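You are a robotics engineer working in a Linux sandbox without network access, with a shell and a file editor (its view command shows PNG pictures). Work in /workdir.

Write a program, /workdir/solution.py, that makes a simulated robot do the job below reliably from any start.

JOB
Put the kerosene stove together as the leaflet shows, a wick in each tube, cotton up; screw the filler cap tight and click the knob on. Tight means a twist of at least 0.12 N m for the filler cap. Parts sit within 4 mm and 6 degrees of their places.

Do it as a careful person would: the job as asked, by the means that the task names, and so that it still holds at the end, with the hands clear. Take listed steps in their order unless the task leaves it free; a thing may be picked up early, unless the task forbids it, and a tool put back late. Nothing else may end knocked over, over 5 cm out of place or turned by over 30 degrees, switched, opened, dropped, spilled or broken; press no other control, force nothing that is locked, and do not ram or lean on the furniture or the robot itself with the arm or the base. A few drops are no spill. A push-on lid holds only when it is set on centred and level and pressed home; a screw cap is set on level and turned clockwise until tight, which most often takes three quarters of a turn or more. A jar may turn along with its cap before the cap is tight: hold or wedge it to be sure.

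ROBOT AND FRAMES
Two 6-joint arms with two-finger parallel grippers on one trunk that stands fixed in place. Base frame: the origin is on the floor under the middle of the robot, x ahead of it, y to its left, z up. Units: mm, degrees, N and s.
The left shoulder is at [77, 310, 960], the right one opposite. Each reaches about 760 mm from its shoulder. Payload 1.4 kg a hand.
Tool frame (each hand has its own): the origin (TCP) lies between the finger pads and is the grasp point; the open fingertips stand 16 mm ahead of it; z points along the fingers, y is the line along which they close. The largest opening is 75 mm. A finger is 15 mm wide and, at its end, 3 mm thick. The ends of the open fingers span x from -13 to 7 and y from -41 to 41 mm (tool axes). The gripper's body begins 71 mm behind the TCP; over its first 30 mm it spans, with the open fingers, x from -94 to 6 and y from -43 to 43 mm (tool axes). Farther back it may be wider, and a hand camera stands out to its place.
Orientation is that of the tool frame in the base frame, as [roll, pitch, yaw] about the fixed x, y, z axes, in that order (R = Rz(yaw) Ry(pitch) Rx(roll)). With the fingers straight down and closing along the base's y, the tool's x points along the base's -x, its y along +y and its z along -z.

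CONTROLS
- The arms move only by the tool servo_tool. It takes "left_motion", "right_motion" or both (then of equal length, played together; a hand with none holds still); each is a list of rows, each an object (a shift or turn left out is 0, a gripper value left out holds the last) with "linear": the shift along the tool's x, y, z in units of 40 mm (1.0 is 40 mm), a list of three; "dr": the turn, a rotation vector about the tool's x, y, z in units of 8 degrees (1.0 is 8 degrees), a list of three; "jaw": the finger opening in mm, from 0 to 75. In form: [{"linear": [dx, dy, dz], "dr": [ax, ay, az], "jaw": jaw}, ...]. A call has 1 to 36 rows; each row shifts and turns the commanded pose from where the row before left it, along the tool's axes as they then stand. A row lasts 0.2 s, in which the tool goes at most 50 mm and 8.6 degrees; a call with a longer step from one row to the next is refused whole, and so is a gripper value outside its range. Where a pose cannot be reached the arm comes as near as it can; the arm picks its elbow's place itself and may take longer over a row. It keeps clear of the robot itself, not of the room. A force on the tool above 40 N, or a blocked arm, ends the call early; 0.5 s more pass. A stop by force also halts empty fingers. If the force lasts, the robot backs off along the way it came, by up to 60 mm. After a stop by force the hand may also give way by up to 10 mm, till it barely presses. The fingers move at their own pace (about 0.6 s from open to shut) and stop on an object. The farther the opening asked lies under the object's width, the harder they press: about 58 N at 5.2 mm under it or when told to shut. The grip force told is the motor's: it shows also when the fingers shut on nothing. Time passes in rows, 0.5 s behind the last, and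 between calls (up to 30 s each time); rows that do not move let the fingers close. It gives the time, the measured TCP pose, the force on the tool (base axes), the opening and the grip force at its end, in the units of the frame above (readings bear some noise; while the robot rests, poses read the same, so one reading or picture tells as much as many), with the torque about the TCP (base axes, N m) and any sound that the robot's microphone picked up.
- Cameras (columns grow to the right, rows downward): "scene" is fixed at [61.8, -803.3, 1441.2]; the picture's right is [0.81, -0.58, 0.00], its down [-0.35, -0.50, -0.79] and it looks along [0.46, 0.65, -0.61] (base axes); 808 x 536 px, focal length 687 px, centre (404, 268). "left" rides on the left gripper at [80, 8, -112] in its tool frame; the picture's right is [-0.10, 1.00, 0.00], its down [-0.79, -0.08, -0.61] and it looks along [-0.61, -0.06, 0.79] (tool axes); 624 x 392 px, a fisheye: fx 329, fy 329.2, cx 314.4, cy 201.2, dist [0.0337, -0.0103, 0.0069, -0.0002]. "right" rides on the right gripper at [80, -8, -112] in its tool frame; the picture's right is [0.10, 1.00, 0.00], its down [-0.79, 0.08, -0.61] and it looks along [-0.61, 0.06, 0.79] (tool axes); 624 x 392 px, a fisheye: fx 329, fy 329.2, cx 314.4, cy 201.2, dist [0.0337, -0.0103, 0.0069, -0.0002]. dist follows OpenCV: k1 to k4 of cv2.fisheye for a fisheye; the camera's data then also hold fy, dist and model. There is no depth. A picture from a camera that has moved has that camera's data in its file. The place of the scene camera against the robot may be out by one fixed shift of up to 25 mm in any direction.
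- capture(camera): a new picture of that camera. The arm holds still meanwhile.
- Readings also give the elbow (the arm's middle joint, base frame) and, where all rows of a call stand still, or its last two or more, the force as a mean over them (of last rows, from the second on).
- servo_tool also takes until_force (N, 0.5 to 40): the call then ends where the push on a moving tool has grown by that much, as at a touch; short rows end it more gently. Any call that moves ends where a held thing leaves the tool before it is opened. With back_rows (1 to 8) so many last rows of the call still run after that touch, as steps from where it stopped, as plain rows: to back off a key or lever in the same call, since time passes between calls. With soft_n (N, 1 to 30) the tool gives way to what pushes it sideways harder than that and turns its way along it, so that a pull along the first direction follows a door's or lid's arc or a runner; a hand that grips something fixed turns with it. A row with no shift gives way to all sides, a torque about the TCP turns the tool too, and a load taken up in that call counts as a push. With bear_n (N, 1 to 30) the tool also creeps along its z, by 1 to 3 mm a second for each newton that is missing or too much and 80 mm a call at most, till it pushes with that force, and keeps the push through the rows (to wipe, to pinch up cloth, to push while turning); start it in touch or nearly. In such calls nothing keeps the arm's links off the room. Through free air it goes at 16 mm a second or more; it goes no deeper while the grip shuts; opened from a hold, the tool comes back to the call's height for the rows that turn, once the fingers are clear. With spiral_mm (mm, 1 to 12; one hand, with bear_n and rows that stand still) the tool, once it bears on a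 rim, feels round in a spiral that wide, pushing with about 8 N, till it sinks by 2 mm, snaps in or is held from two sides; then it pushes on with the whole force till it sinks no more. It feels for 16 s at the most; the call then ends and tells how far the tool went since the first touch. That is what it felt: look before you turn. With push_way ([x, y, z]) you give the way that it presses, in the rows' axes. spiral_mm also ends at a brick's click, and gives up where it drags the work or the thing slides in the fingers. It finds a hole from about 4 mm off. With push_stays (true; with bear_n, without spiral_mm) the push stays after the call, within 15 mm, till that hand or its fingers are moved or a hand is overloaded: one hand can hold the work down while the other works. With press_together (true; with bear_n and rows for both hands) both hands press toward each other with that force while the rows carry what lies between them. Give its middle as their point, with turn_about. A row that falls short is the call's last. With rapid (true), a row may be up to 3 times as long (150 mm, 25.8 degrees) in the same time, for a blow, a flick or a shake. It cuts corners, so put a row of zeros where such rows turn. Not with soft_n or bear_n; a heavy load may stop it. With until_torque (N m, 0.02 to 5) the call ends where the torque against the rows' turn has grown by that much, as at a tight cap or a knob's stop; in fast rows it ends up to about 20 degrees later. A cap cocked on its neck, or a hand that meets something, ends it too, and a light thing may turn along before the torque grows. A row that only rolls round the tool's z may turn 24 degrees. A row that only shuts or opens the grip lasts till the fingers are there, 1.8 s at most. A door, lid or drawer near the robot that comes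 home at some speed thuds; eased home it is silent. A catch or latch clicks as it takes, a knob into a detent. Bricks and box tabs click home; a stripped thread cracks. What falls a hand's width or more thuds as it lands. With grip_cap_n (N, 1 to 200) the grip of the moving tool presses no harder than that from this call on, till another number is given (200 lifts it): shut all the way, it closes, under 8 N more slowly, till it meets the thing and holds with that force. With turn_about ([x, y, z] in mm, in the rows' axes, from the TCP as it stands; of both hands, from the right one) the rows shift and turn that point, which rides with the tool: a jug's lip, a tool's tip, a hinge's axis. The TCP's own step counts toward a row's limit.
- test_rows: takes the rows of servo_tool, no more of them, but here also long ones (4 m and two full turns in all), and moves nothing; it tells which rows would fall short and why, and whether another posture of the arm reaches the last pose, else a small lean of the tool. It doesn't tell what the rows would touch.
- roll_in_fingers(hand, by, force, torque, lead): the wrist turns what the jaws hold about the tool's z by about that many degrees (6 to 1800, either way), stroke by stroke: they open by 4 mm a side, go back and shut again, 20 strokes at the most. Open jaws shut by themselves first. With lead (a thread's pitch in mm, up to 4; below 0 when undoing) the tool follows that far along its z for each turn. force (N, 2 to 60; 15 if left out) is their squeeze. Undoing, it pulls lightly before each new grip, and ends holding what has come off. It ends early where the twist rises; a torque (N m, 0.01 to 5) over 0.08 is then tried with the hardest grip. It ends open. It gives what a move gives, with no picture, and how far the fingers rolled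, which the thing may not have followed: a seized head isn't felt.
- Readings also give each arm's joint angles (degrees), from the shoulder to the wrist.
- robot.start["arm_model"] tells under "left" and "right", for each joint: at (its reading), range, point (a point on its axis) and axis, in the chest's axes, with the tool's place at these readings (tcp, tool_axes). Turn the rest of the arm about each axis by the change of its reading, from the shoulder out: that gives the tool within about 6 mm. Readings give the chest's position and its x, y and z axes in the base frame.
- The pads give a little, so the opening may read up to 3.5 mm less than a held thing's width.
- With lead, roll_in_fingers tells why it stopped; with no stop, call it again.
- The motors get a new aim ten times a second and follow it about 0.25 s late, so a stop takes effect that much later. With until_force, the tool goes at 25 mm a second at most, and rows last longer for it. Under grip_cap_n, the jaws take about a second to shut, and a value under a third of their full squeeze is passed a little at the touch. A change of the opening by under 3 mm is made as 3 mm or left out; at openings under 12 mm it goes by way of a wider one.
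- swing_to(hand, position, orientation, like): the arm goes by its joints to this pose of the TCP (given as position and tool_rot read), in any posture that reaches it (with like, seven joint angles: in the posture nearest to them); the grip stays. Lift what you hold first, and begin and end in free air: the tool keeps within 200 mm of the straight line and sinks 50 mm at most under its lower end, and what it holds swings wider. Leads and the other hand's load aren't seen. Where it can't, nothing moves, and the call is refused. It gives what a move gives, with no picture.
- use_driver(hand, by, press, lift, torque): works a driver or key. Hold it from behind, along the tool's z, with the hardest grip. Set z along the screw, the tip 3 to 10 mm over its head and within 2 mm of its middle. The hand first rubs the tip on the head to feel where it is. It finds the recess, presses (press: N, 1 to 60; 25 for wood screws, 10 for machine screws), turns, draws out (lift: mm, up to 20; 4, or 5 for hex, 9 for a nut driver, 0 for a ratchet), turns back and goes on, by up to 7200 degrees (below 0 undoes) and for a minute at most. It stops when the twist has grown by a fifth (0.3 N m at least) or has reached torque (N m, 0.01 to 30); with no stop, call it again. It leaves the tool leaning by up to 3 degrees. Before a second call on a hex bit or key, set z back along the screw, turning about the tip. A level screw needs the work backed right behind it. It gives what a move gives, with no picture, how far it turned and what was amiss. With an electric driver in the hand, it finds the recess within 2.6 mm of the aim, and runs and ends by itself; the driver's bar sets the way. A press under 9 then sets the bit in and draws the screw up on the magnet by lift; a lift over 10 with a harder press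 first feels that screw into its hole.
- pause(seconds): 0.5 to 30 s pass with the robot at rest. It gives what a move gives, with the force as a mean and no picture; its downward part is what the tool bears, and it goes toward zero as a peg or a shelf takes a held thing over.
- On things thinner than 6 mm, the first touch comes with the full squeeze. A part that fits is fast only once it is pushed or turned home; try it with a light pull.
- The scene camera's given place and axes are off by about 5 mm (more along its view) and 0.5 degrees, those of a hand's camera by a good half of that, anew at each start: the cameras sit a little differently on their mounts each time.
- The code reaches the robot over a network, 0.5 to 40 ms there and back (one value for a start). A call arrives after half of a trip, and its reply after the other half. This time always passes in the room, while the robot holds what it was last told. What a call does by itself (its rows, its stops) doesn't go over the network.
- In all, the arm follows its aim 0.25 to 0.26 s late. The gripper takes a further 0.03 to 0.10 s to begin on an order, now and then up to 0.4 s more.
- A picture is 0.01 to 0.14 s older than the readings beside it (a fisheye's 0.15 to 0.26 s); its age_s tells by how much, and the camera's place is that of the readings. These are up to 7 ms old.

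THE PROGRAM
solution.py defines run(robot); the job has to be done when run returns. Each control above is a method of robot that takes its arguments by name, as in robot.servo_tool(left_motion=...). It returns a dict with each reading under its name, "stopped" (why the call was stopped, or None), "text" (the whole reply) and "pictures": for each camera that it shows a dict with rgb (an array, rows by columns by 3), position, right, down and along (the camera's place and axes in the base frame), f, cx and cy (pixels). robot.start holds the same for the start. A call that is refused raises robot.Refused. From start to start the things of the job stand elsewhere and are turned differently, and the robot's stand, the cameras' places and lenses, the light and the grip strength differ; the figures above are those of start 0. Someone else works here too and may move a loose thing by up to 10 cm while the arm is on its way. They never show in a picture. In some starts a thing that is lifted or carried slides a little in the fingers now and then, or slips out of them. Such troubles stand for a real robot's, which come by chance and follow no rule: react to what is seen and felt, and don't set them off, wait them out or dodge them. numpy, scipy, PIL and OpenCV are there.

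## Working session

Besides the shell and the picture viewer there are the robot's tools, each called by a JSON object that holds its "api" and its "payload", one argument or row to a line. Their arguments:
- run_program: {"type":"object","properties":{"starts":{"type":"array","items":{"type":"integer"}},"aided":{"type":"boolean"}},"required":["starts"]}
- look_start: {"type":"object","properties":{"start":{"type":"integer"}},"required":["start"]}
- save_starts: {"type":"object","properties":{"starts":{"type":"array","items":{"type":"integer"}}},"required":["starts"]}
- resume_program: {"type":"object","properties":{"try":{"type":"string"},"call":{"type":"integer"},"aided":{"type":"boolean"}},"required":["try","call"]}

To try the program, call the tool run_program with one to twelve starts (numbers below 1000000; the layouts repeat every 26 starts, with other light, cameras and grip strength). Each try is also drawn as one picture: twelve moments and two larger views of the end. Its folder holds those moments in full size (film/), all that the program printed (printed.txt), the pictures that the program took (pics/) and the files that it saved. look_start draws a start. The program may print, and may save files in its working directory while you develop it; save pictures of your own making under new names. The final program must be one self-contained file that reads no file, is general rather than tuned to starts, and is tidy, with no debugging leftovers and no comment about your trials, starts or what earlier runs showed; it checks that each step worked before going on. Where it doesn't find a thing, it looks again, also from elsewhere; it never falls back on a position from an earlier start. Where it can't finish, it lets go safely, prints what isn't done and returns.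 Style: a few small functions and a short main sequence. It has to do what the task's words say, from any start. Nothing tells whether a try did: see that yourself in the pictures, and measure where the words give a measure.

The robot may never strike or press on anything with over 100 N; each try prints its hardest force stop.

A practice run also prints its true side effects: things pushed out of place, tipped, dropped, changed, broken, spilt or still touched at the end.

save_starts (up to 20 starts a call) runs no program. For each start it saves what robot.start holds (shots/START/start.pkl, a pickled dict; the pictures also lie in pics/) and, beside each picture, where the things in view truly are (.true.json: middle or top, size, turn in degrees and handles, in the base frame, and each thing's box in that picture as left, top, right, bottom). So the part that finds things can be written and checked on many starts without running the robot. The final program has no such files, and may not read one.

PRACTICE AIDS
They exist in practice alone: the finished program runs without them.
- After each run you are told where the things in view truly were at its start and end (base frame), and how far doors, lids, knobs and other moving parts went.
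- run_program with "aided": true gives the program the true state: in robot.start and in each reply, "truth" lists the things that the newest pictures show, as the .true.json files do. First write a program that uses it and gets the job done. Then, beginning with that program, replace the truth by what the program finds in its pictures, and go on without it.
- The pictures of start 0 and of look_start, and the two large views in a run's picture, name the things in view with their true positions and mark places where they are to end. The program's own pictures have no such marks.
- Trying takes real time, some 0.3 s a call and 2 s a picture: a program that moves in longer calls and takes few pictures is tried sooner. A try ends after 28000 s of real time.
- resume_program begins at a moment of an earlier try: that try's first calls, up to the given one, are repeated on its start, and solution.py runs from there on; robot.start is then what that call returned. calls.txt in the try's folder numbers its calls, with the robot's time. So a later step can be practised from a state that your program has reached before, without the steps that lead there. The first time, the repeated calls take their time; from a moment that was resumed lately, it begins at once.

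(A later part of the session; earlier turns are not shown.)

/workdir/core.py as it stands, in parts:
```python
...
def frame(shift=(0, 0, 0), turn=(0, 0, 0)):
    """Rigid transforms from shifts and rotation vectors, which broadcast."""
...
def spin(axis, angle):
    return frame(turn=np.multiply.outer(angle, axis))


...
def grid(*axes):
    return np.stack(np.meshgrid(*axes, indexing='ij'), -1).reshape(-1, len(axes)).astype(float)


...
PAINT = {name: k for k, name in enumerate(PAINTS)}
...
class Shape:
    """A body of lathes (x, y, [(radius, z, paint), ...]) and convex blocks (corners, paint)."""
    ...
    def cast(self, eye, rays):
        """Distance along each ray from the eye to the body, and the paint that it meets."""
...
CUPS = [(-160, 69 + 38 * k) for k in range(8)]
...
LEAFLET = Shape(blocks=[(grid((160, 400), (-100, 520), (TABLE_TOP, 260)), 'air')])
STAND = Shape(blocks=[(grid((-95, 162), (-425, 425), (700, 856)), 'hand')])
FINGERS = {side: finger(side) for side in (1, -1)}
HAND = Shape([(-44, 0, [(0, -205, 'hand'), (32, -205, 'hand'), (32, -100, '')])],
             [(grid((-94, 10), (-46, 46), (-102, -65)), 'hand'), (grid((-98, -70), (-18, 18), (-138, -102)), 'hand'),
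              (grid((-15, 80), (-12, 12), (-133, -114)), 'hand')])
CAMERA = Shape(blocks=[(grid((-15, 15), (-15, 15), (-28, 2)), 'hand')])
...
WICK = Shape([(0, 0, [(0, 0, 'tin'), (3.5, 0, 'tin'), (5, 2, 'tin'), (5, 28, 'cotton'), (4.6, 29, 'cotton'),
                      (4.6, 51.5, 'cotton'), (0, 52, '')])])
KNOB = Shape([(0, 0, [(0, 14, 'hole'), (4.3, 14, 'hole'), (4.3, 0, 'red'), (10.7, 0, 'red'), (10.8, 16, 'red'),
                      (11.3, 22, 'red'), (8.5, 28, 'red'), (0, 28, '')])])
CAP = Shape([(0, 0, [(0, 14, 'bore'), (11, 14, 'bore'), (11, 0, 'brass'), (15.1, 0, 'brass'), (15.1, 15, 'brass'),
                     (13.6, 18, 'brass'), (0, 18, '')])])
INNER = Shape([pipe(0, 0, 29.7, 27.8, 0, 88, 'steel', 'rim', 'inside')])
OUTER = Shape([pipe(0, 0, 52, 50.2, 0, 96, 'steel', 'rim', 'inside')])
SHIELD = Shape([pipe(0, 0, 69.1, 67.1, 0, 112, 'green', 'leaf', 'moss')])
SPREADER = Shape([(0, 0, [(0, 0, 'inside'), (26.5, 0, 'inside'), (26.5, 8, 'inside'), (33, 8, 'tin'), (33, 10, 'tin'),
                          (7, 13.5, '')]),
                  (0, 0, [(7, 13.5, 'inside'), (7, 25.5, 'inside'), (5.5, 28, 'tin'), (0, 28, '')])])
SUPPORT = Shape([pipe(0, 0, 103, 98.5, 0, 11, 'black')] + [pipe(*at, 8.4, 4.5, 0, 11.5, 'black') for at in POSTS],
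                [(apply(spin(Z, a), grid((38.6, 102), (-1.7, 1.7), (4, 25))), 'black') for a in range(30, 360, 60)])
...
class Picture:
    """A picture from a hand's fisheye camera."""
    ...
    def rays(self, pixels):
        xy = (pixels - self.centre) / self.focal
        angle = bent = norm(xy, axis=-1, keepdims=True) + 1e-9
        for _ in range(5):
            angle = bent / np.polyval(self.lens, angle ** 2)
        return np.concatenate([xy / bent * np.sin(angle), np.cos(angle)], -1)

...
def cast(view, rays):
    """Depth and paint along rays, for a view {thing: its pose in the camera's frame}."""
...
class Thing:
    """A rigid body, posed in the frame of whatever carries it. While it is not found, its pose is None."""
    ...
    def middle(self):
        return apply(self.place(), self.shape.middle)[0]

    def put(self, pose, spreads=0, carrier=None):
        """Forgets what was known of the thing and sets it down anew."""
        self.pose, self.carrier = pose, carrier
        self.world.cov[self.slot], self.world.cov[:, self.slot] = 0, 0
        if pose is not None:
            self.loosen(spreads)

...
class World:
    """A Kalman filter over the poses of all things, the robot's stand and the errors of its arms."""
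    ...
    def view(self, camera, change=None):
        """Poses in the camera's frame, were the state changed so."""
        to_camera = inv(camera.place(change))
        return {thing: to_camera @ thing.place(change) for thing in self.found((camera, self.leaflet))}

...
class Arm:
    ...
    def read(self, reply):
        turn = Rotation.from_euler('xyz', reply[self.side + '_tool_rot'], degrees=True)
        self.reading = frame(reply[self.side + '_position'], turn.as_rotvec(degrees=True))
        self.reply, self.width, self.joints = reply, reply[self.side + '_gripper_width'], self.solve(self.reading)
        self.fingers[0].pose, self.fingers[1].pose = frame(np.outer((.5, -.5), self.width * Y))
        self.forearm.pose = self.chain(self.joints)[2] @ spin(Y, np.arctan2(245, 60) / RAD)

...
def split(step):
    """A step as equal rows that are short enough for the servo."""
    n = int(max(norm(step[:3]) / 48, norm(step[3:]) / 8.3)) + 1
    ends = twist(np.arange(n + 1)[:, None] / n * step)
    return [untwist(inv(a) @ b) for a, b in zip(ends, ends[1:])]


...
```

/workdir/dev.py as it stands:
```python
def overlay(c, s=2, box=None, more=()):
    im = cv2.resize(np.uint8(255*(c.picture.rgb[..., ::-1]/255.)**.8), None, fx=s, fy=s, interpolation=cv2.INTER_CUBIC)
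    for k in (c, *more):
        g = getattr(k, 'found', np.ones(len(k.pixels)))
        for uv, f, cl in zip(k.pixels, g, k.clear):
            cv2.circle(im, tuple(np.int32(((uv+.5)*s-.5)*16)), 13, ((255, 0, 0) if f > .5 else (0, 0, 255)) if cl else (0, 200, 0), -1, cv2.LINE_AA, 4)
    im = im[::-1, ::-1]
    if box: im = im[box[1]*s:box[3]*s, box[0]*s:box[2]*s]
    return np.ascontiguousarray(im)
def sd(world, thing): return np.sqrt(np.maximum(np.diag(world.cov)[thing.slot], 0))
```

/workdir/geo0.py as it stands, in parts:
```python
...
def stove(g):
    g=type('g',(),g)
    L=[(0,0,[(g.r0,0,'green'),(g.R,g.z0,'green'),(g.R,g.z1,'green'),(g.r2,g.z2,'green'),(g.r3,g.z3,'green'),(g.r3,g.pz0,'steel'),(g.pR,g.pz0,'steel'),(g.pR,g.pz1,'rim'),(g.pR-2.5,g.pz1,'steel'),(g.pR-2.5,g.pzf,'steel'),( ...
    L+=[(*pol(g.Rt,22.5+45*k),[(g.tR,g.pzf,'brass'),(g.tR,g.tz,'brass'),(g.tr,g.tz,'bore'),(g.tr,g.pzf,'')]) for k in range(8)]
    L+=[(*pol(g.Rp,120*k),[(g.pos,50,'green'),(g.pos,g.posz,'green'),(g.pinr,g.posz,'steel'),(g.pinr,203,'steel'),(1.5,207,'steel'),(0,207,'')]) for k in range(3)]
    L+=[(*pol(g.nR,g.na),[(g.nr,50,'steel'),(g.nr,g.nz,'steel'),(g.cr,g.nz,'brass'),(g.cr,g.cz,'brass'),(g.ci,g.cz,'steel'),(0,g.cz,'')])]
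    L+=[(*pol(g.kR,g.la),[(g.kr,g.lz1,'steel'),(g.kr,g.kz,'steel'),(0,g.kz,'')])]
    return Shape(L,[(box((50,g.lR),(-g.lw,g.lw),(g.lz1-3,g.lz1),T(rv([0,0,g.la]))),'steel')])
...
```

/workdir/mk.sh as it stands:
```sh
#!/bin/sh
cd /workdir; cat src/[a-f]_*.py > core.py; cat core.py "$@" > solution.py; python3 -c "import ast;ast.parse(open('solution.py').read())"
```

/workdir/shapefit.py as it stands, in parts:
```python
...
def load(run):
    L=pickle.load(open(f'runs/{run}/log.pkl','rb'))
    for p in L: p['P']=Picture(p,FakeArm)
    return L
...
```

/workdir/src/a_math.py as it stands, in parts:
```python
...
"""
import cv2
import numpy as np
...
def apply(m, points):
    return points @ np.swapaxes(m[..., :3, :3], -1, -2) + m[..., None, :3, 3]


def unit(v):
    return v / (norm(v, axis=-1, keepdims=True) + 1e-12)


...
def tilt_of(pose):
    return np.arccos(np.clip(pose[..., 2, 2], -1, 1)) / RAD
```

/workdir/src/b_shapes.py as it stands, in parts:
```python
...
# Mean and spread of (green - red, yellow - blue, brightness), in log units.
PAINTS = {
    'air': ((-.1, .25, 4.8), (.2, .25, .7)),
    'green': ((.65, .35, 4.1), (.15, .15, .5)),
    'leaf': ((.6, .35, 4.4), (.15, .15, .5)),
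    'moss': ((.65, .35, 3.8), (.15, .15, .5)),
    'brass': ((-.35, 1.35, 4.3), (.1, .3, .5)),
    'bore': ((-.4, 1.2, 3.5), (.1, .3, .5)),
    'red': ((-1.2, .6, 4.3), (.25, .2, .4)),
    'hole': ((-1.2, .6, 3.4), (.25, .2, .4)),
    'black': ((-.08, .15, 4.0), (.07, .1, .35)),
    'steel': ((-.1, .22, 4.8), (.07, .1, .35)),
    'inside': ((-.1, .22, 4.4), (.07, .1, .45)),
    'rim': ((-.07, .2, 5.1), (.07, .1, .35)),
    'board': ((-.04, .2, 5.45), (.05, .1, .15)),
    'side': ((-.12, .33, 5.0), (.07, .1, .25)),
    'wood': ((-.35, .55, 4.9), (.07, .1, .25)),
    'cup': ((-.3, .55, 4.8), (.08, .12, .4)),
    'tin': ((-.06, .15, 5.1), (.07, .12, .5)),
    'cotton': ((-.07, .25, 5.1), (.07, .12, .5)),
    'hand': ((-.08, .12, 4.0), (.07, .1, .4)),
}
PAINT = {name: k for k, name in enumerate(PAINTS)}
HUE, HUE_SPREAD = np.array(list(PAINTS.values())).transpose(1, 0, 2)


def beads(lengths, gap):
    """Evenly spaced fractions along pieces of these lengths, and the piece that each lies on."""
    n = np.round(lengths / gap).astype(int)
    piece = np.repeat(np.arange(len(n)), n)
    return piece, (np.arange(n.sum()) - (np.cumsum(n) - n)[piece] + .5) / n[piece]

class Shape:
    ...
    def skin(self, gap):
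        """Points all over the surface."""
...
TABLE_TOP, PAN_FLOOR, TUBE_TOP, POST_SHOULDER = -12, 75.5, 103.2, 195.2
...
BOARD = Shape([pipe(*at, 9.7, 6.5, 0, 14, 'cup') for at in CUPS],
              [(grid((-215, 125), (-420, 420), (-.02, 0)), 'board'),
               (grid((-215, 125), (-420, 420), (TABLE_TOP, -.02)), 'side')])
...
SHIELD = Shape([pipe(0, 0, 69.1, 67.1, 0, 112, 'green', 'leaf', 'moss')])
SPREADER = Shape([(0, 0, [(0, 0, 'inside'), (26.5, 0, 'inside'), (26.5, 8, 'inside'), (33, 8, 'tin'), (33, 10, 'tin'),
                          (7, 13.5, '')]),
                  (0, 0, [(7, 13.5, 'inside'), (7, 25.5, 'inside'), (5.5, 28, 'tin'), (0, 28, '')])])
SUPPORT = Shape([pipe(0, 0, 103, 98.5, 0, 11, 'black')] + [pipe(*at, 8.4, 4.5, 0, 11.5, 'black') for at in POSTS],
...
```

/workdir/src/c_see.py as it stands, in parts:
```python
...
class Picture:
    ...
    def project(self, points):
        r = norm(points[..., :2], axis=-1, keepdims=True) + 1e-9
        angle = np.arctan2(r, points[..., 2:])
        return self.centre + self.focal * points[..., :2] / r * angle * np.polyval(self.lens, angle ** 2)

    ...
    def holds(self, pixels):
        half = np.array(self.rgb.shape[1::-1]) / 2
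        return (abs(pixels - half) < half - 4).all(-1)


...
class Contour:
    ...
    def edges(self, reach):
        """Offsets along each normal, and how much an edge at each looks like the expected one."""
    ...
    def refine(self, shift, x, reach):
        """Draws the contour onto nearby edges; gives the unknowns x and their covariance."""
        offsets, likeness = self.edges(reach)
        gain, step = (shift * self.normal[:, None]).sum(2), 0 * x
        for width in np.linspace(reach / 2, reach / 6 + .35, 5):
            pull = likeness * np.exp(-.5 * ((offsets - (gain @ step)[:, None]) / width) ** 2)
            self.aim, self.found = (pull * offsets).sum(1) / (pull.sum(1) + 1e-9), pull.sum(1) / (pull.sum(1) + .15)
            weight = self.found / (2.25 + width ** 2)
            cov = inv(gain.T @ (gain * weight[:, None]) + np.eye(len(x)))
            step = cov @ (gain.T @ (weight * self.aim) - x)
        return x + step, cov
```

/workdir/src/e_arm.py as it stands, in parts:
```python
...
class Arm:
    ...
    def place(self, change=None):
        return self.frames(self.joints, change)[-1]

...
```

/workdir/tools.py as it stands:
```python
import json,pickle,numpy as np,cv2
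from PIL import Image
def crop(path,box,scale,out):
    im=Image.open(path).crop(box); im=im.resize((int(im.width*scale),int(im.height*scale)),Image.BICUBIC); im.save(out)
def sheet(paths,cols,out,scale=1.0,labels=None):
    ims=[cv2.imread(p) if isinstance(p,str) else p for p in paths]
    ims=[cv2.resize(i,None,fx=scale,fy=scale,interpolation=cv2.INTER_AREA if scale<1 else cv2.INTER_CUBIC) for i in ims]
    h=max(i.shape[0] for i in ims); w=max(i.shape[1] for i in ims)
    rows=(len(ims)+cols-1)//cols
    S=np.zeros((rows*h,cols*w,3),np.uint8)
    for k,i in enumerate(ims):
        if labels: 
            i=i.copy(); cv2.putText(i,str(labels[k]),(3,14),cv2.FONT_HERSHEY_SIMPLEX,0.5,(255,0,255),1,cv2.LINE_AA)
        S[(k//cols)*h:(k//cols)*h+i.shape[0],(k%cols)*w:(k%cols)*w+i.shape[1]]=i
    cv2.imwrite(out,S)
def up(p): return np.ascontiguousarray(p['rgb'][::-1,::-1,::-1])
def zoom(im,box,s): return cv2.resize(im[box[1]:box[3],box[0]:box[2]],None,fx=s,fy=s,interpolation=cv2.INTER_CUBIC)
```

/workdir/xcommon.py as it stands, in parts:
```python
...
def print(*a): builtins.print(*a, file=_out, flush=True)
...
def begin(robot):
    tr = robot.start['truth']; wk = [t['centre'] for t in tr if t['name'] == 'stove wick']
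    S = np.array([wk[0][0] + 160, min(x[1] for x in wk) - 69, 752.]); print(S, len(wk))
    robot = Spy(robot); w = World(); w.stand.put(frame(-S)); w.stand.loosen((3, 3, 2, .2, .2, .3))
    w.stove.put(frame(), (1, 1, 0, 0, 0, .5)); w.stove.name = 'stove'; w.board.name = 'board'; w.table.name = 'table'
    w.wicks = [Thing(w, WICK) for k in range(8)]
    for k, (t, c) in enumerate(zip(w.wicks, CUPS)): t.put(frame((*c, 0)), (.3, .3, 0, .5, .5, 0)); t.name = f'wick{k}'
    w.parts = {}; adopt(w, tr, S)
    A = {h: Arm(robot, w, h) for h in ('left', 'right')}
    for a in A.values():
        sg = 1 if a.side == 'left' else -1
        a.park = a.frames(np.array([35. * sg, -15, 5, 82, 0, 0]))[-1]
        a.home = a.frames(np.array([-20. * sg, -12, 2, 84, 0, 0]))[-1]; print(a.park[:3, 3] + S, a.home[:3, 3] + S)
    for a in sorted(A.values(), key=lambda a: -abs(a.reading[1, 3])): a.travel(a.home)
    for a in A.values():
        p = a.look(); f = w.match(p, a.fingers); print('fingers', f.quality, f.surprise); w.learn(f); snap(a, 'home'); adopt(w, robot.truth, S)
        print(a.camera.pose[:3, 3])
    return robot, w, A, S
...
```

```bash
cd /workdir; grep -h -A1 STOP runs/015_start*/log.txt | cut -c1-600; grep -h -e "no vantage" runs/01[45]*/log.txt; for d in runs/014_start{3,16,22,4,7} runs/015*; do echo $d $(grep -o "q [0-9.]*" $d/log.txt | cut -c3- | tr '\n' ' ') $(grep -e fingers -e '^\[ *[78]' $d/log.txt | cut -c1-24 | tr '\n' ' '); done
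```

```text
   STOP call 19 servo_tool None ["right hand out of reach, approached as far as the arm can: row 14 (row 14: the arm would meet the robot's body; short by 4.0 mm and 2.0 degrees)", "right joints allow a turn about the tool's z of: [100.0, 0.0]"] [-35.0, -15.8, 0.0, 95.9, 80.5, 91.7, 0.1] [24.2, -26.6, 0.0, 137.8, 55.3, 94.3, 16.0]
the right arm was stopped: out of reach goal [ 25.81 -27.55  48.68  55.15  -3.28  12.7 ] at [ 24.13 -26.59  47.8   55.32  -4.24  15.96] [ 204.54 -228.59  921.3 ]
--
   STOP call 13 servo_tool None ["right hand out of reach, approached as far as the arm can: row 7 (row 7: the arm would meet the robot's body; short by 7.0 mm and 2.0 degrees)", "right joints allow a turn about the tool's z of: [120.0, -110.0]"] [-34.0, -14.9, 0.0, 95.4, 81.5, 92.3, 1.6] [-3.7, -30.1, 0.0, 134.8, 59.0, 90.0, -1.6]
the right arm was stopped: out of reach goal [ -5.5  -31.86  46.23  58.81   0.01  -2.1 ] at [ -3.6  -30.1   44.77  59.02  -0.05  -1.54] [ 218.75 -315.01  940.47]
runs/014_start3 0.72 0.67 0.70 0.63 0.61 0.68 0.69 0.65 0.71 0.69 0.68 0.65 0.80 fingers 0.69596978500502 [ 81.23 9.56 -112.21 fingers 0.64119312050901 [ 82.74 -8.91 -113.9
runs/014_start16 0.71 0.73 0.70 0.73 0.75 0.76 0.81 0.70 0.81 0.71 0.72 0.72 0.78 fingers 0.54053310967481 [ 82.23 6.39 -111.24 fingers 0.57942916305018 [ 82.09 -8.19 -109.22
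runs/014_start22 0.70 0.70 0.70 0.70 0.73 0.81 0.63 0.74 0.71 0.74 0.76 0.69 0.78 fingers 0.58912003981032 [ 77.54 6.56 -105.93 fingers 0.70049489101384 [ 78.35 -6.48 -111.14
runs/014_start4 0.71 0.69 0.74 0.68 0.68 0.75 0.82 0.78 0.75 0.72 0.66 0.72 0.72 fingers 0.55779994500139 [ 81.2 6.77 -111.66 fingers 0.58504087832612 [ 81.97 -7.56 -112.76
runs/014_start7 0.77 0.71 0.75 0.72 0.73 0.73 0.63 0.69 0.70 0.70 0.73 0.75 0.76 fingers 0.65869058974783 [ 78.32 7.2 -111.05 fingers 0.69017933405924 [ 76.52 -8.1 -108.89
runs/015_start12 0.75 0.73 0.74 0.71 0.74 0.74 0.84 0.71 0.73 0.63 0.76 0.75 0.81 fingers 0.62649837826585 [ 81.89 6.32 -111.84 fingers 0.61581576925304 [ 84.08 -8.11 -113.89
runs/015_start24 0.75 0.73 0.73 0.72 0.72 0.76 0.63 0.69 0.76 0.70 0.74 0.71 0.73 fingers 0.65511802345557 [ 79.18 8. -113.01 fingers 0.68543378154707 [ 79.49 -5.76 -108.52
runs/015_start25 0.78 0.73 0.76 0.72 0.74 0.75 0.68 0.83 0.76 0.74 0.71 0.73 0.80 fingers 0.60985572721839 [ 80.41 6.58 -109.64 fingers 0.72132925544241 [ 77.95 -7.94 -112.29
```

```bash
cd /workdir && python3 - <<'E'
p='src/b_shapes.py'; s=open(p).read()
s=s.replace("STAND = Shape(blocks=[(grid((-95, 162), (-425, 425), (700, 856)), 'hand')])","""STAND = Shape([(60, y, [(65, 856, 'hand'), (65, 1100, 'hand'), (0, 1100, '')]) for y in (300, -300)],
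              [(grid((-95, 162), (-425, 425), (700, 856)), 'hand')])""")
open(p,'w').write(s)
E
./mk.sh; cat > off.py <<'E'
"""offline harness: a World frozen at a logged picture"""
from core import *
import core, pickle, glob, time
from tools import *
exec(open('dev.py').read())
np.set_printoptions(precision=2, suppress=True, linewidth=170)
SHAPES = {'inner': INNER, 'outer': OUTER, 'heat': SHIELD, 'flame': SPREADER, 'filler': CAP, 'lever': KNOB, 'pan': SUPPORT}
SETS = ['013_start2', '014_start3', '014_start16', '014_start22', '014_start4', '014_start7', '015_start12', '015_start24', '015_start25']
def load(run):
    L = pickle.load(open(f'runs/{run}/log.pkl', 'rb')); T = {}
    wk = [t['centre'] for d in L[:1] for t in d['truth'] if t['name'] == 'stove wick']
    S = np.array([float(x) for x in open(f'runs/{run}/log.txt').readline().split(']')[0].strip('[ ').split()])
    for d in L:
        for t in d['truth'] or ():
            if t['name'].split()[0] in SHAPES: T.setdefault(t['name'].split()[0], t)
    return L, S, T
def truth_pose(t, S):
    k = t['name'].split()[0]
    return frame(np.array(t['centre']) - S, (t['yaw'] + 90 * (k == 'pan')) * Z) @ spin(Y, t['tilt']) @ frame(-SHAPES[k].middle)
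def frozen(d, wicks=True):
    w = World(); w.stove.put(d['things']['stove']); cam = Thing(w, CAMERA, d['cam'], None, (.4, .4, .4, .08, .08, .08))
    for s in (1, -1): Thing(w, FINGERS[s], inv(d['cam']) @ d['tool'] @ frame(s * d['jaw'] / 2 * Y), cam)
    Thing(w, HAND, inv(d['cam']) @ d['tool'], cam)
    if wicks: w.wicks = [Thing(w, WICK, frame((*c, 0))) for c in CUPS]
    return w, Picture(d, cam)
E
cat > t15.py <<'E'
from off import *
R={}; B=[]
for run in SETS:
    L,S,T=load(run)
    for d in L[:13]:
        w,p=frozen(d); P={k:Thing(w,SHAPES[k],truth_pose(t,S)) for k,t in T.items()}
        px=grid(np.arange(0,392,2),np.arange(0,624,2))[:,::-1]; rays=p.rays(px); v=w.view(p.camera); depth,paint=cast(v,rays); paint=paint.reshape(196,312)
        own=np.full(len(px),-1); names=list(P)+['stove','wick']
        for i,k in enumerate(names):
            ts=[P[k]] if k in P else [w.stove] if k=='stove' else w.wicks
            own[abs(cast({t:v[t] for t in ts},rays)[0]-np.minimum(depth,1e6))<1e-3]=i
        code=np.float32(paint+100*(own.reshape(196,312)+1)); pure=cv2.erode(code,np.ones((2,2)))==cv2.dilate(code,np.ones((3,3))); hue=p.hue[::2,::2]
        m=pure&(code==PAINT['board'])
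        if m.sum()<300: continue
        b=np.median(hue[m],0); B.append(b)
        for c in np.unique(code[pure]).astype(int):
            n=(['-']+names)[c//100]
            if n in T and T[n]['tilt']>5 and n!='lever': continue
            h=hue[pure&(code==c)]; R.setdefault((n,list(PAINT)[c%100]),[]).append(np.c_[h,h-b][::max(1,len(h)//150)])
print('board',np.mean(B,0),np.std(B,0),np.min(B,0),np.max(B,0))
for k,v in sorted(R.items()):
    v=np.concatenate(v); q=np.percentile(v,(50,10,90),0); print(f'{k[0]:7}{k[1]:7}{len(v):6}',q[0,:3],(q[2]-q[1])[:3]/2.56,' rel',q[0,3:],(q[2]-q[1])[3:]/2.56)
E
python3 t15.py 2>&1 | grep -v Warn
```

```text
board [-0.03  0.15  5.35] [0.02 0.04 0.12] [-0.1   0.07  4.88] [0.01 0.25 5.54]
-      air     17726 [-0.06  0.17  5.04] [0.06 0.1  0.35]  rel [-0.03  0.02 -0.29] [0.06 0.1  0.35]
-      board   17763 [-0.03  0.15  5.37] [0.03 0.07 0.19]  rel [ 0.  0. -0.] [0.02 0.05 0.15]
-      cup      7596 [-0.21  0.5   4.59] [0.06 0.13 0.34]  rel [-0.18  0.36 -0.8 ] [0.06 0.12 0.33]
-      hand    17723 [-0.05  0.13  4.12] [0.05 0.08 0.51]  rel [-0.01 -0.03 -1.24] [0.04 0.07 0.5 ]
-      side     3285 [-0.13  0.31  4.77] [0.05 0.08 0.24]  rel [-0.1   0.16 -0.59] [0.05 0.07 0.2 ]
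-      wood    17748 [-0.19  0.37  4.97] [0.15 0.18 0.28]  rel [-0.16  0.24 -0.38] [0.14 0.17 0.25]
filler brass    6347 [-0.22  1.08  4.78] [0.13 0.36 0.4 ]  rel [-0.19  0.94 -0.56] [0.12 0.34 0.38]
flame  inside    546 [-0.06  0.19  4.68] [0.04 0.06 0.16]  rel [-0.02  0.03 -0.69] [0.04 0.04 0.15]
flame  tin     13638 [0.   0.06 5.21] [0.04 0.06 0.29]  rel [ 0.03 -0.08 -0.16] [0.03 0.05 0.26]
heat   green   13046 [0.27 0.21 4.34] [0.11 0.07 0.21]  rel [ 0.3   0.07 -1.03] [0.1  0.05 0.21]
heat   leaf       66 [0.33 0.17 4.61] [0.15 0.04 0.28]  rel [ 0.37  0.02 -0.6 ] [0.15 0.03 0.26]
heat   moss    10994 [0.51 0.14 4.14] [0.12 0.08 0.23]  rel [ 0.54  0.01 -1.21] [0.12 0.07 0.18]
inner  inside   6610 [-0.06  0.19  4.13] [0.04 0.06 0.23]  rel [-0.02  0.03 -1.19] [0.04 0.06 0.25]
inner  rim        72 [-0.02  0.1   5.08] [0.05 0.1  0.4 ]  rel [ 0.   -0.04 -0.18] [0.04 0.07 0.43]
inner  steel    7675 [-0.08  0.24  4.67] [0.06 0.09 0.3 ]  rel [-0.03  0.08 -0.67] [0.06 0.09 0.29]
lever  hole      133 [-1.39  0.87  3.67] [0.46 0.32 0.62]  rel [-1.34  0.69 -1.57] [0.46 0.3  0.59]
lever  red      5818 [-0.93  0.62  4.69] [0.28 0.19 0.32]  rel [-0.91  0.49 -0.7 ] [0.28 0.19 0.31]
outer  inside  12576 [-0.07  0.22  4.44] [0.04 0.07 0.23]  rel [-0.03  0.07 -0.91] [0.03 0.06 0.2 ]
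outer  rim       336 [-0.04  0.14  5.04] [0.04 0.08 0.47]  rel [ 0.01 -0.03 -0.28] [0.04 0.07 0.43]
outer  steel   12216 [-0.08  0.24  4.76] [0.05 0.08 0.27]  rel [-0.04  0.09 -0.62] [0.05 0.07 0.27]
pan    black   14040 [-0.07  0.19  4.19] [0.05 0.09 0.36]  rel [-0.04  0.05 -1.21] [0.04 0.08 0.35]
stove  bore     1527 [-0.4   1.56  3.67] [0.1  0.44 0.39]  rel [-0.36  1.39 -1.64] [0.1  0.44 0.4 ]
stove  brass   12419 [-0.31  1.28  4.21] [0.06 0.23 0.28]  rel [-0.28  1.13 -1.15] [0.06 0.24 0.27]
stove  green   18042 [0.32 0.17 4.47] [0.15 0.09 0.36]  rel [ 0.36  0.02 -0.9 ] [0.15 0.09 0.34]
stove  inside    956 [-0.02  0.07  4.7 ] [0.04 0.07 0.3 ]  rel [ 0.01 -0.08 -0.64] [0.04 0.08 0.31]
stove  rim       205 [0.   0.01 5.53] [0.04 0.06 0.19]  rel [ 0.05 -0.16  0.25] [0.03 0.07 0.29]
stove  steel   17713 [-0.02  0.15  4.89] [0.07 0.1  0.44]  rel [ 0.01  0.   -0.5 ] [0.07 0.09 0.43]
wick   cotton  11268 [-0.06  0.2   5.17] [0.05 0.1  0.25]  rel [-0.03  0.06 -0.23] [0.04 0.09 0.25]
wick   tin      2612 [-0.14  0.37  4.64] [0.04 0.07 0.17]  rel [-0.11  0.22 -0.74] [0.03 0.06 0.17]
```

```bash
cd /workdir && python3 - <<'E'
p='src/b_shapes.py'; s=open(p).read()
a=s.index("PAINTS = {"); b=s.index("PAINT = {name")
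s=s[:a]+"""PAINTS = {
    'air': ((-.06, .17, 5.0), (.15, .2, .5)),
    'board': ((-.03, .15, 5.35), (.04, .07, .22)),
    'side': ((-.13, .31, 4.8), (.05, .08, .25)),
    'wood': ((-.26, .45, 4.9), (.1, .13, .28)),
    'cup': ((-.21, .5, 4.6), (.06, .13, .34)),
    'hand': ((-.05, .13, 4.1), (.05, .08, .5)),
    'green': ((.32, .19, 4.4), (.14, .09, .3)),
    'leaf': ((.33, .17, 4.7), (.15, .09, .3)),
    'moss': ((.5, .14, 4.15), (.12, .09, .25)),
    'brass': ((-.26, 1.2, 4.5), (.12, .32, .45)),
    'bore': ((-.4, 1.55, 3.7), (.1, .45, .4)),
    'red': ((-.95, .62, 4.7), (.28, .2, .32)),
    'hole': ((-1.35, .85, 3.7), (.45, .3, .5)),
    'black': ((-.06, .17, 4.1), (.05, .09, .35)),
    'steel': ((-.06, .21, 4.75), (.06, .09, .33)),
    'inside': ((-.06, .2, 4.35), (.05, .07, .3)),
    'rim': ((-.02, .1, 5.15), (.05, .09, .4)),
    'disc': ((0, .06, 5.2), (.04, .06, .3)),
    'tin': ((-.14, .37, 4.65), (.05, .09, .22)),
    'cotton': ((-.06, .2, 5.15), (.05, .1, .25)),
}
"""+s[b:]
s=s.replace("""SPREADER = Shape([(0, 0, [(0, 0, 'inside'), (26.5, 0, 'inside'), (26.5, 8, 'inside'), (33, 8, 'tin'), (33, 10, 'tin'),
                          (7, 13.5, '')]),
                  (0, 0, [(7, 13.5, 'inside'), (7, 25.5, 'inside'), (5.5, 28, 'tin'), (0, 28, '')])])""",
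"""SPREADER = Shape([(0, 0, [(0, 0, 'inside'), (26.5, 0, 'inside'), (26.5, 8, 'inside'), (33, 8, 'disc'),
                          (33, 10, 'disc'), (7, 13.5, '')]),
                  (0, 0, [(7, 13.5, 'steel'), (7, 25.5, 'steel'), (5.5, 28, 'disc'), (0, 28, '')])])""")
s=s.replace("""HUE, HUE_SPREAD = np.array(list(PAINTS.values())).transpose(1, 0, 2)
""","""HUE, HUE_SPREAD = np.array(list(PAINTS.values())).transpose(1, 0, 2)
BACKGROUND = [PAINT[name] for name in ('air', 'board', 'side', 'wood')]


def likeness(hue, paint):
    \"\"\"The log-likelihood that a paint shows this hue.\"\"\"
    return -(4 * np.log1p(((hue - HUE[paint]) / HUE_SPREAD[paint]) ** 2 / 7) + np.log(HUE_SPREAD[paint])).sum(-1)
""")
open(p,'w').write(s)
p='src/c_see.py'; s=open(p).read()
s=s.replace("offsets, likeness = self.edges(reach)","offsets, strength = self.edges(reach)").replace("pull = likeness * np.exp","pull = strength * np.exp")
open(p,'w').write(s)
E
cat > src/f_find.py <<'E'
# ---------------------------------------------------------------- finding things

CELL = 2
FIELD = np.arange(-300, 300, CELL), np.arange(-720, 620, CELL)


def off_board(spots):
    """How far spots lie outside the board's edge, and the way out."""
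    faces = BOARD.blocks[1][0]
    faces = faces[abs(faces[:, 2]) < .5]
    gaps = spots[..., :2] @ faces[:, :2].T + faces[:, 3]
    return gaps.max(-1), faces[gaps.argmax(-1), :3]


def sightings(picture, shape, rests):
    """Where a shape may be, best first: (score, spot, rest), from round edges and patches of its paint."""
    world, found = picture.camera.world, []
    view = {thing: pose for thing, pose in world.view(picture.camera).items() if thing not in (world.board, world.table)}
    coarse = grid(*[np.arange(1.5, n, 4) for n in picture.rgb.shape[:2]])[:, ::-1]
    free = np.isinf(cast(view, picture.rays(coarse))[0]).reshape(picture.rgb.shape[0] // 4, -1)
    free = cv2.resize(cv2.erode(np.float32(free), None), picture.rgb.shape[1::-1])
    own = np.max([likeness(picture.hue, paint) for paint in np.unique(shape.bands[:, 6]).astype(int)], 0)
    own = np.clip((own - np.max([likeness(picture.hue, paint) for paint in BACKGROUND], 0)) / 4, -.2, 1)
    layers = np.float32(np.dstack([picture.rgb, free, own]))
    radius, top = max(map(tuple, shape.rings[:, 2:]))
    u = np.arange(-(1.5 * radius // CELL), 1.5 * radius // CELL + 1) * CELL
    offset = np.add.outer(u, 1j * u)
    ring, disc = np.exp(-.5 * ((abs(offset) - radius) / CELL) ** 2), abs(offset) < radius
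    ring, disc = ring / ring.sum() * np.exp(2j * np.angle(offset)), 1.4 * disc / disc.sum() - .9 / disc.size
    for rest, floor in product(rests, (0, TABLE_TOP)):
        cells = grid(*FIELD, [floor + (top if tilt_of(rest) < 45 else rest[2, 3] / (1 + (tilt_of(rest) > 135)))])
        cells = cells.reshape(len(FIELD[0]), -1, 3)
        pixels = picture.project(apply(inv(picture.camera.place()), cells))
        flat = cv2.remap(layers, np.float32(pixels), None, cv2.INTER_LINEAR)
        seen = flat[..., 3] * picture.holds(pixels)
        along_x, along_y = np.gradient(flat[..., :3], axis=(0, 1))
        slope = along_x + 1j * along_y
        edge = seen * (slope ** 2).sum(2) / ((abs(slope) ** 2).sum(2) + 60)
        score = sum(cv2.filter2D(np.float32(image), -1, np.float32(kernel)) for image, kernel in
                    ((edge.real, ring.real), (edge.imag, ring.imag), (seen * flat[..., 4], disc)))
        outside = off_board(cells)[0]
        score *= (outside > 0) if floor else (outside < radius)
        peaks = (score == cv2.dilate(score, np.ones((15, 15)))) & (score > .2)
        found += [(value, spot * (1, 1, 0), rest) for value, spot in zip(score[peaks], cells[peaks])]
    return sorted(found, key=lambda lead: -lead[0])


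E
sed -i 's/^import cv2$/from itertools import product\n\nimport cv2/' src/a_math.py; ./mk.sh
cat > t16.py <<'E'
from off import *
LY=lambda sh:frame((-sh.middle[2],0,sh.rings[:,2].max()),90*Y)
REST={k:[frame()] for k in SHAPES}; REST['lever']=[LY(KNOB)]; REST['inner'].append(LY(INNER))
R={k:[] for k in SHAPES}; t0=time.time(); n=0
for run in SETS:
    L,S,T=load(run)
    for i,d in enumerate(L[:6]):
        w,p=frozen(d); P={k:Thing(w,SHAPES[k],truth_pose(t,S)) for k,t in T.items()}; vis={}
        v=w.view(p.camera)
        for k,t in P.items():
            pts=apply(v[t],t.shape.skin(t.shape.radius/4)); o={a:b for a,b in v.items() if a not in (t,w.board,w.table)}
            vis[k]=np.mean(p.holds(p.project(pts))&(cast(o,unit(pts))[0]>norm(pts,axis=1)))
        keepp={k:t.pose for k,t in P.items()}
        for t in P.values(): t.pose=None
        for k in ('heat','pan','filler','lever','outer','inner','flame'):
            if k not in T: continue
            s=sightings(p,SHAPES[k],REST[k]); c=np.array(T[k]['centre'])-S; n+=1
            e=[norm((x[1]-c)[:2]) for x in s]; hit=[j for j,x in enumerate(e) if x<15]; false=[x[0] for x,ee in zip(s,e) if ee>SHAPES[k].radius]
            R[k].append((vis[k],s[hit[0]][0] if hit else 0,e[hit[0]] if hit else 99,max(false,default=0),run,i))
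            P[k].pose=keepp[k]
print((time.time()-t0)/n)
for k,v in R.items():
    g=[x for x in v if x[0]>.7]; a=np.array([x[:4] for x in g]); f=np.array([x[3] for x in v])
    print(k,len(g),'true',np.percentile(a[:,1],(0,10,50,90)),'err',np.percentile(a[:,2],(50,90)),'false',np.percentile(f,(50,90,100)),'top1',np.mean(a[:,1]>a[:,3]).round(2),[(x[4][4:],x[5]) for x in g if x[1]<=x[3]][:8])
E
python3 t16.py 2>&1 | grep -v Warn
```

```text
0.2757629799464392
inner 29 true [0.   0.   0.95 1.43] err [ 3.16 99.  ] false [0.83 1.2  1.45] top1 0.31 [('start3', 0), ('start3', 1), ('start3', 3), ('start16', 0), ('start16', 1), ('start22', 1), ('start22', 4), ('start22', 5)]
outer 35 true [0.27 0.61 1.04 1.25] err [2.24 5.27] false [0.42 0.58 0.68] top1 0.97 [('start22', 2)]
heat 27 true [0.   0.65 1.18 1.75] err [2.24 9.51] false [0.51 0.82 0.98] top1 0.85 [('start2', 1), ('start2', 5), ('start4', 4), ('start24', 0)]
flame 40 true [0.47 0.69 0.92 1.15] err [1.41 1.5 ] false [0.58 0.74 0.85] top1 0.88 [('start3', 3), ('start16', 1), ('start16', 4), ('start12', 4), ('start12', 5)]
filler 36 true [0.52 0.84 1.48 1.61] err [ 4.79 10.1 ] false [0.54 0.98 1.29] top1 0.94 [('start2', 0), ('start2', 5)]
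lever 29 true [0.87 1.09 1.39 1.51] err [ 7.   11.89] false [0.37 0.47 1.39] top1 0.97 [('start3', 0)]
pan 34 true [0.31 0.52 0.68 0.87] err [1.41 3.11] false [0.3  0.44 0.55] top1 1.0 []
```

```bash
cd /workdir && cat > t17.py <<'E'
from off import *
import sys
LY=lambda sh:frame((-sh.middle[2],0,sh.rings[:,2].max()),90*Y)
REST={k:[frame()] for k in SHAPES}; REST['lever']=[LY(KNOB)]; REST['inner'].append(LY(INNER))
ims=[]
for run,i,k in (('014_start3',1,'inner'),('014_start3',3,'inner'),('014_start22',4,'inner'),('014_start22',5,'inner'),('013_start2',1,'heat'),('014_start4',4,'heat'),('014_start16',4,'flame'),('015_start12',4,'flame'),('013_start2',5,'filler')):
    L,S,T=load(run); d=L[i]; w,p=frozen(d)
    for j in ('heat','pan','filler','lever','outer','inner','flame'):
        if j==k: break
        Thing(w,SHAPES[j],truth_pose(T[j],S))
    s=sightings(p,SHAPES[k],REST[k]); im=up(d).copy(); pr=lambda x:tuple(np.int32((623,391)-p.project(apply(inv(d['cam']),x))[0]))
    for sc,spot,r in s[:5]:
        cv2.circle(im,pr(spot),3,(255,0,0) if tilt_of(r)<45 else (255,0,255),-1); cv2.putText(im,f'{sc:.2f}',pr(spot),0,.45,(255,0,0) if tilt_of(r)<45 else (255,0,255),1,16)
    cv2.drawMarker(im,pr((np.array(T[k]['centre'])-S)*(1,1,0)),(0,0,255),0,8); ims.append(im)
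sheet(ims,3,'v/a.jpg')
E
python3 t17.py 2>&1 | grep -v Warn
```

```text
(no output)
```

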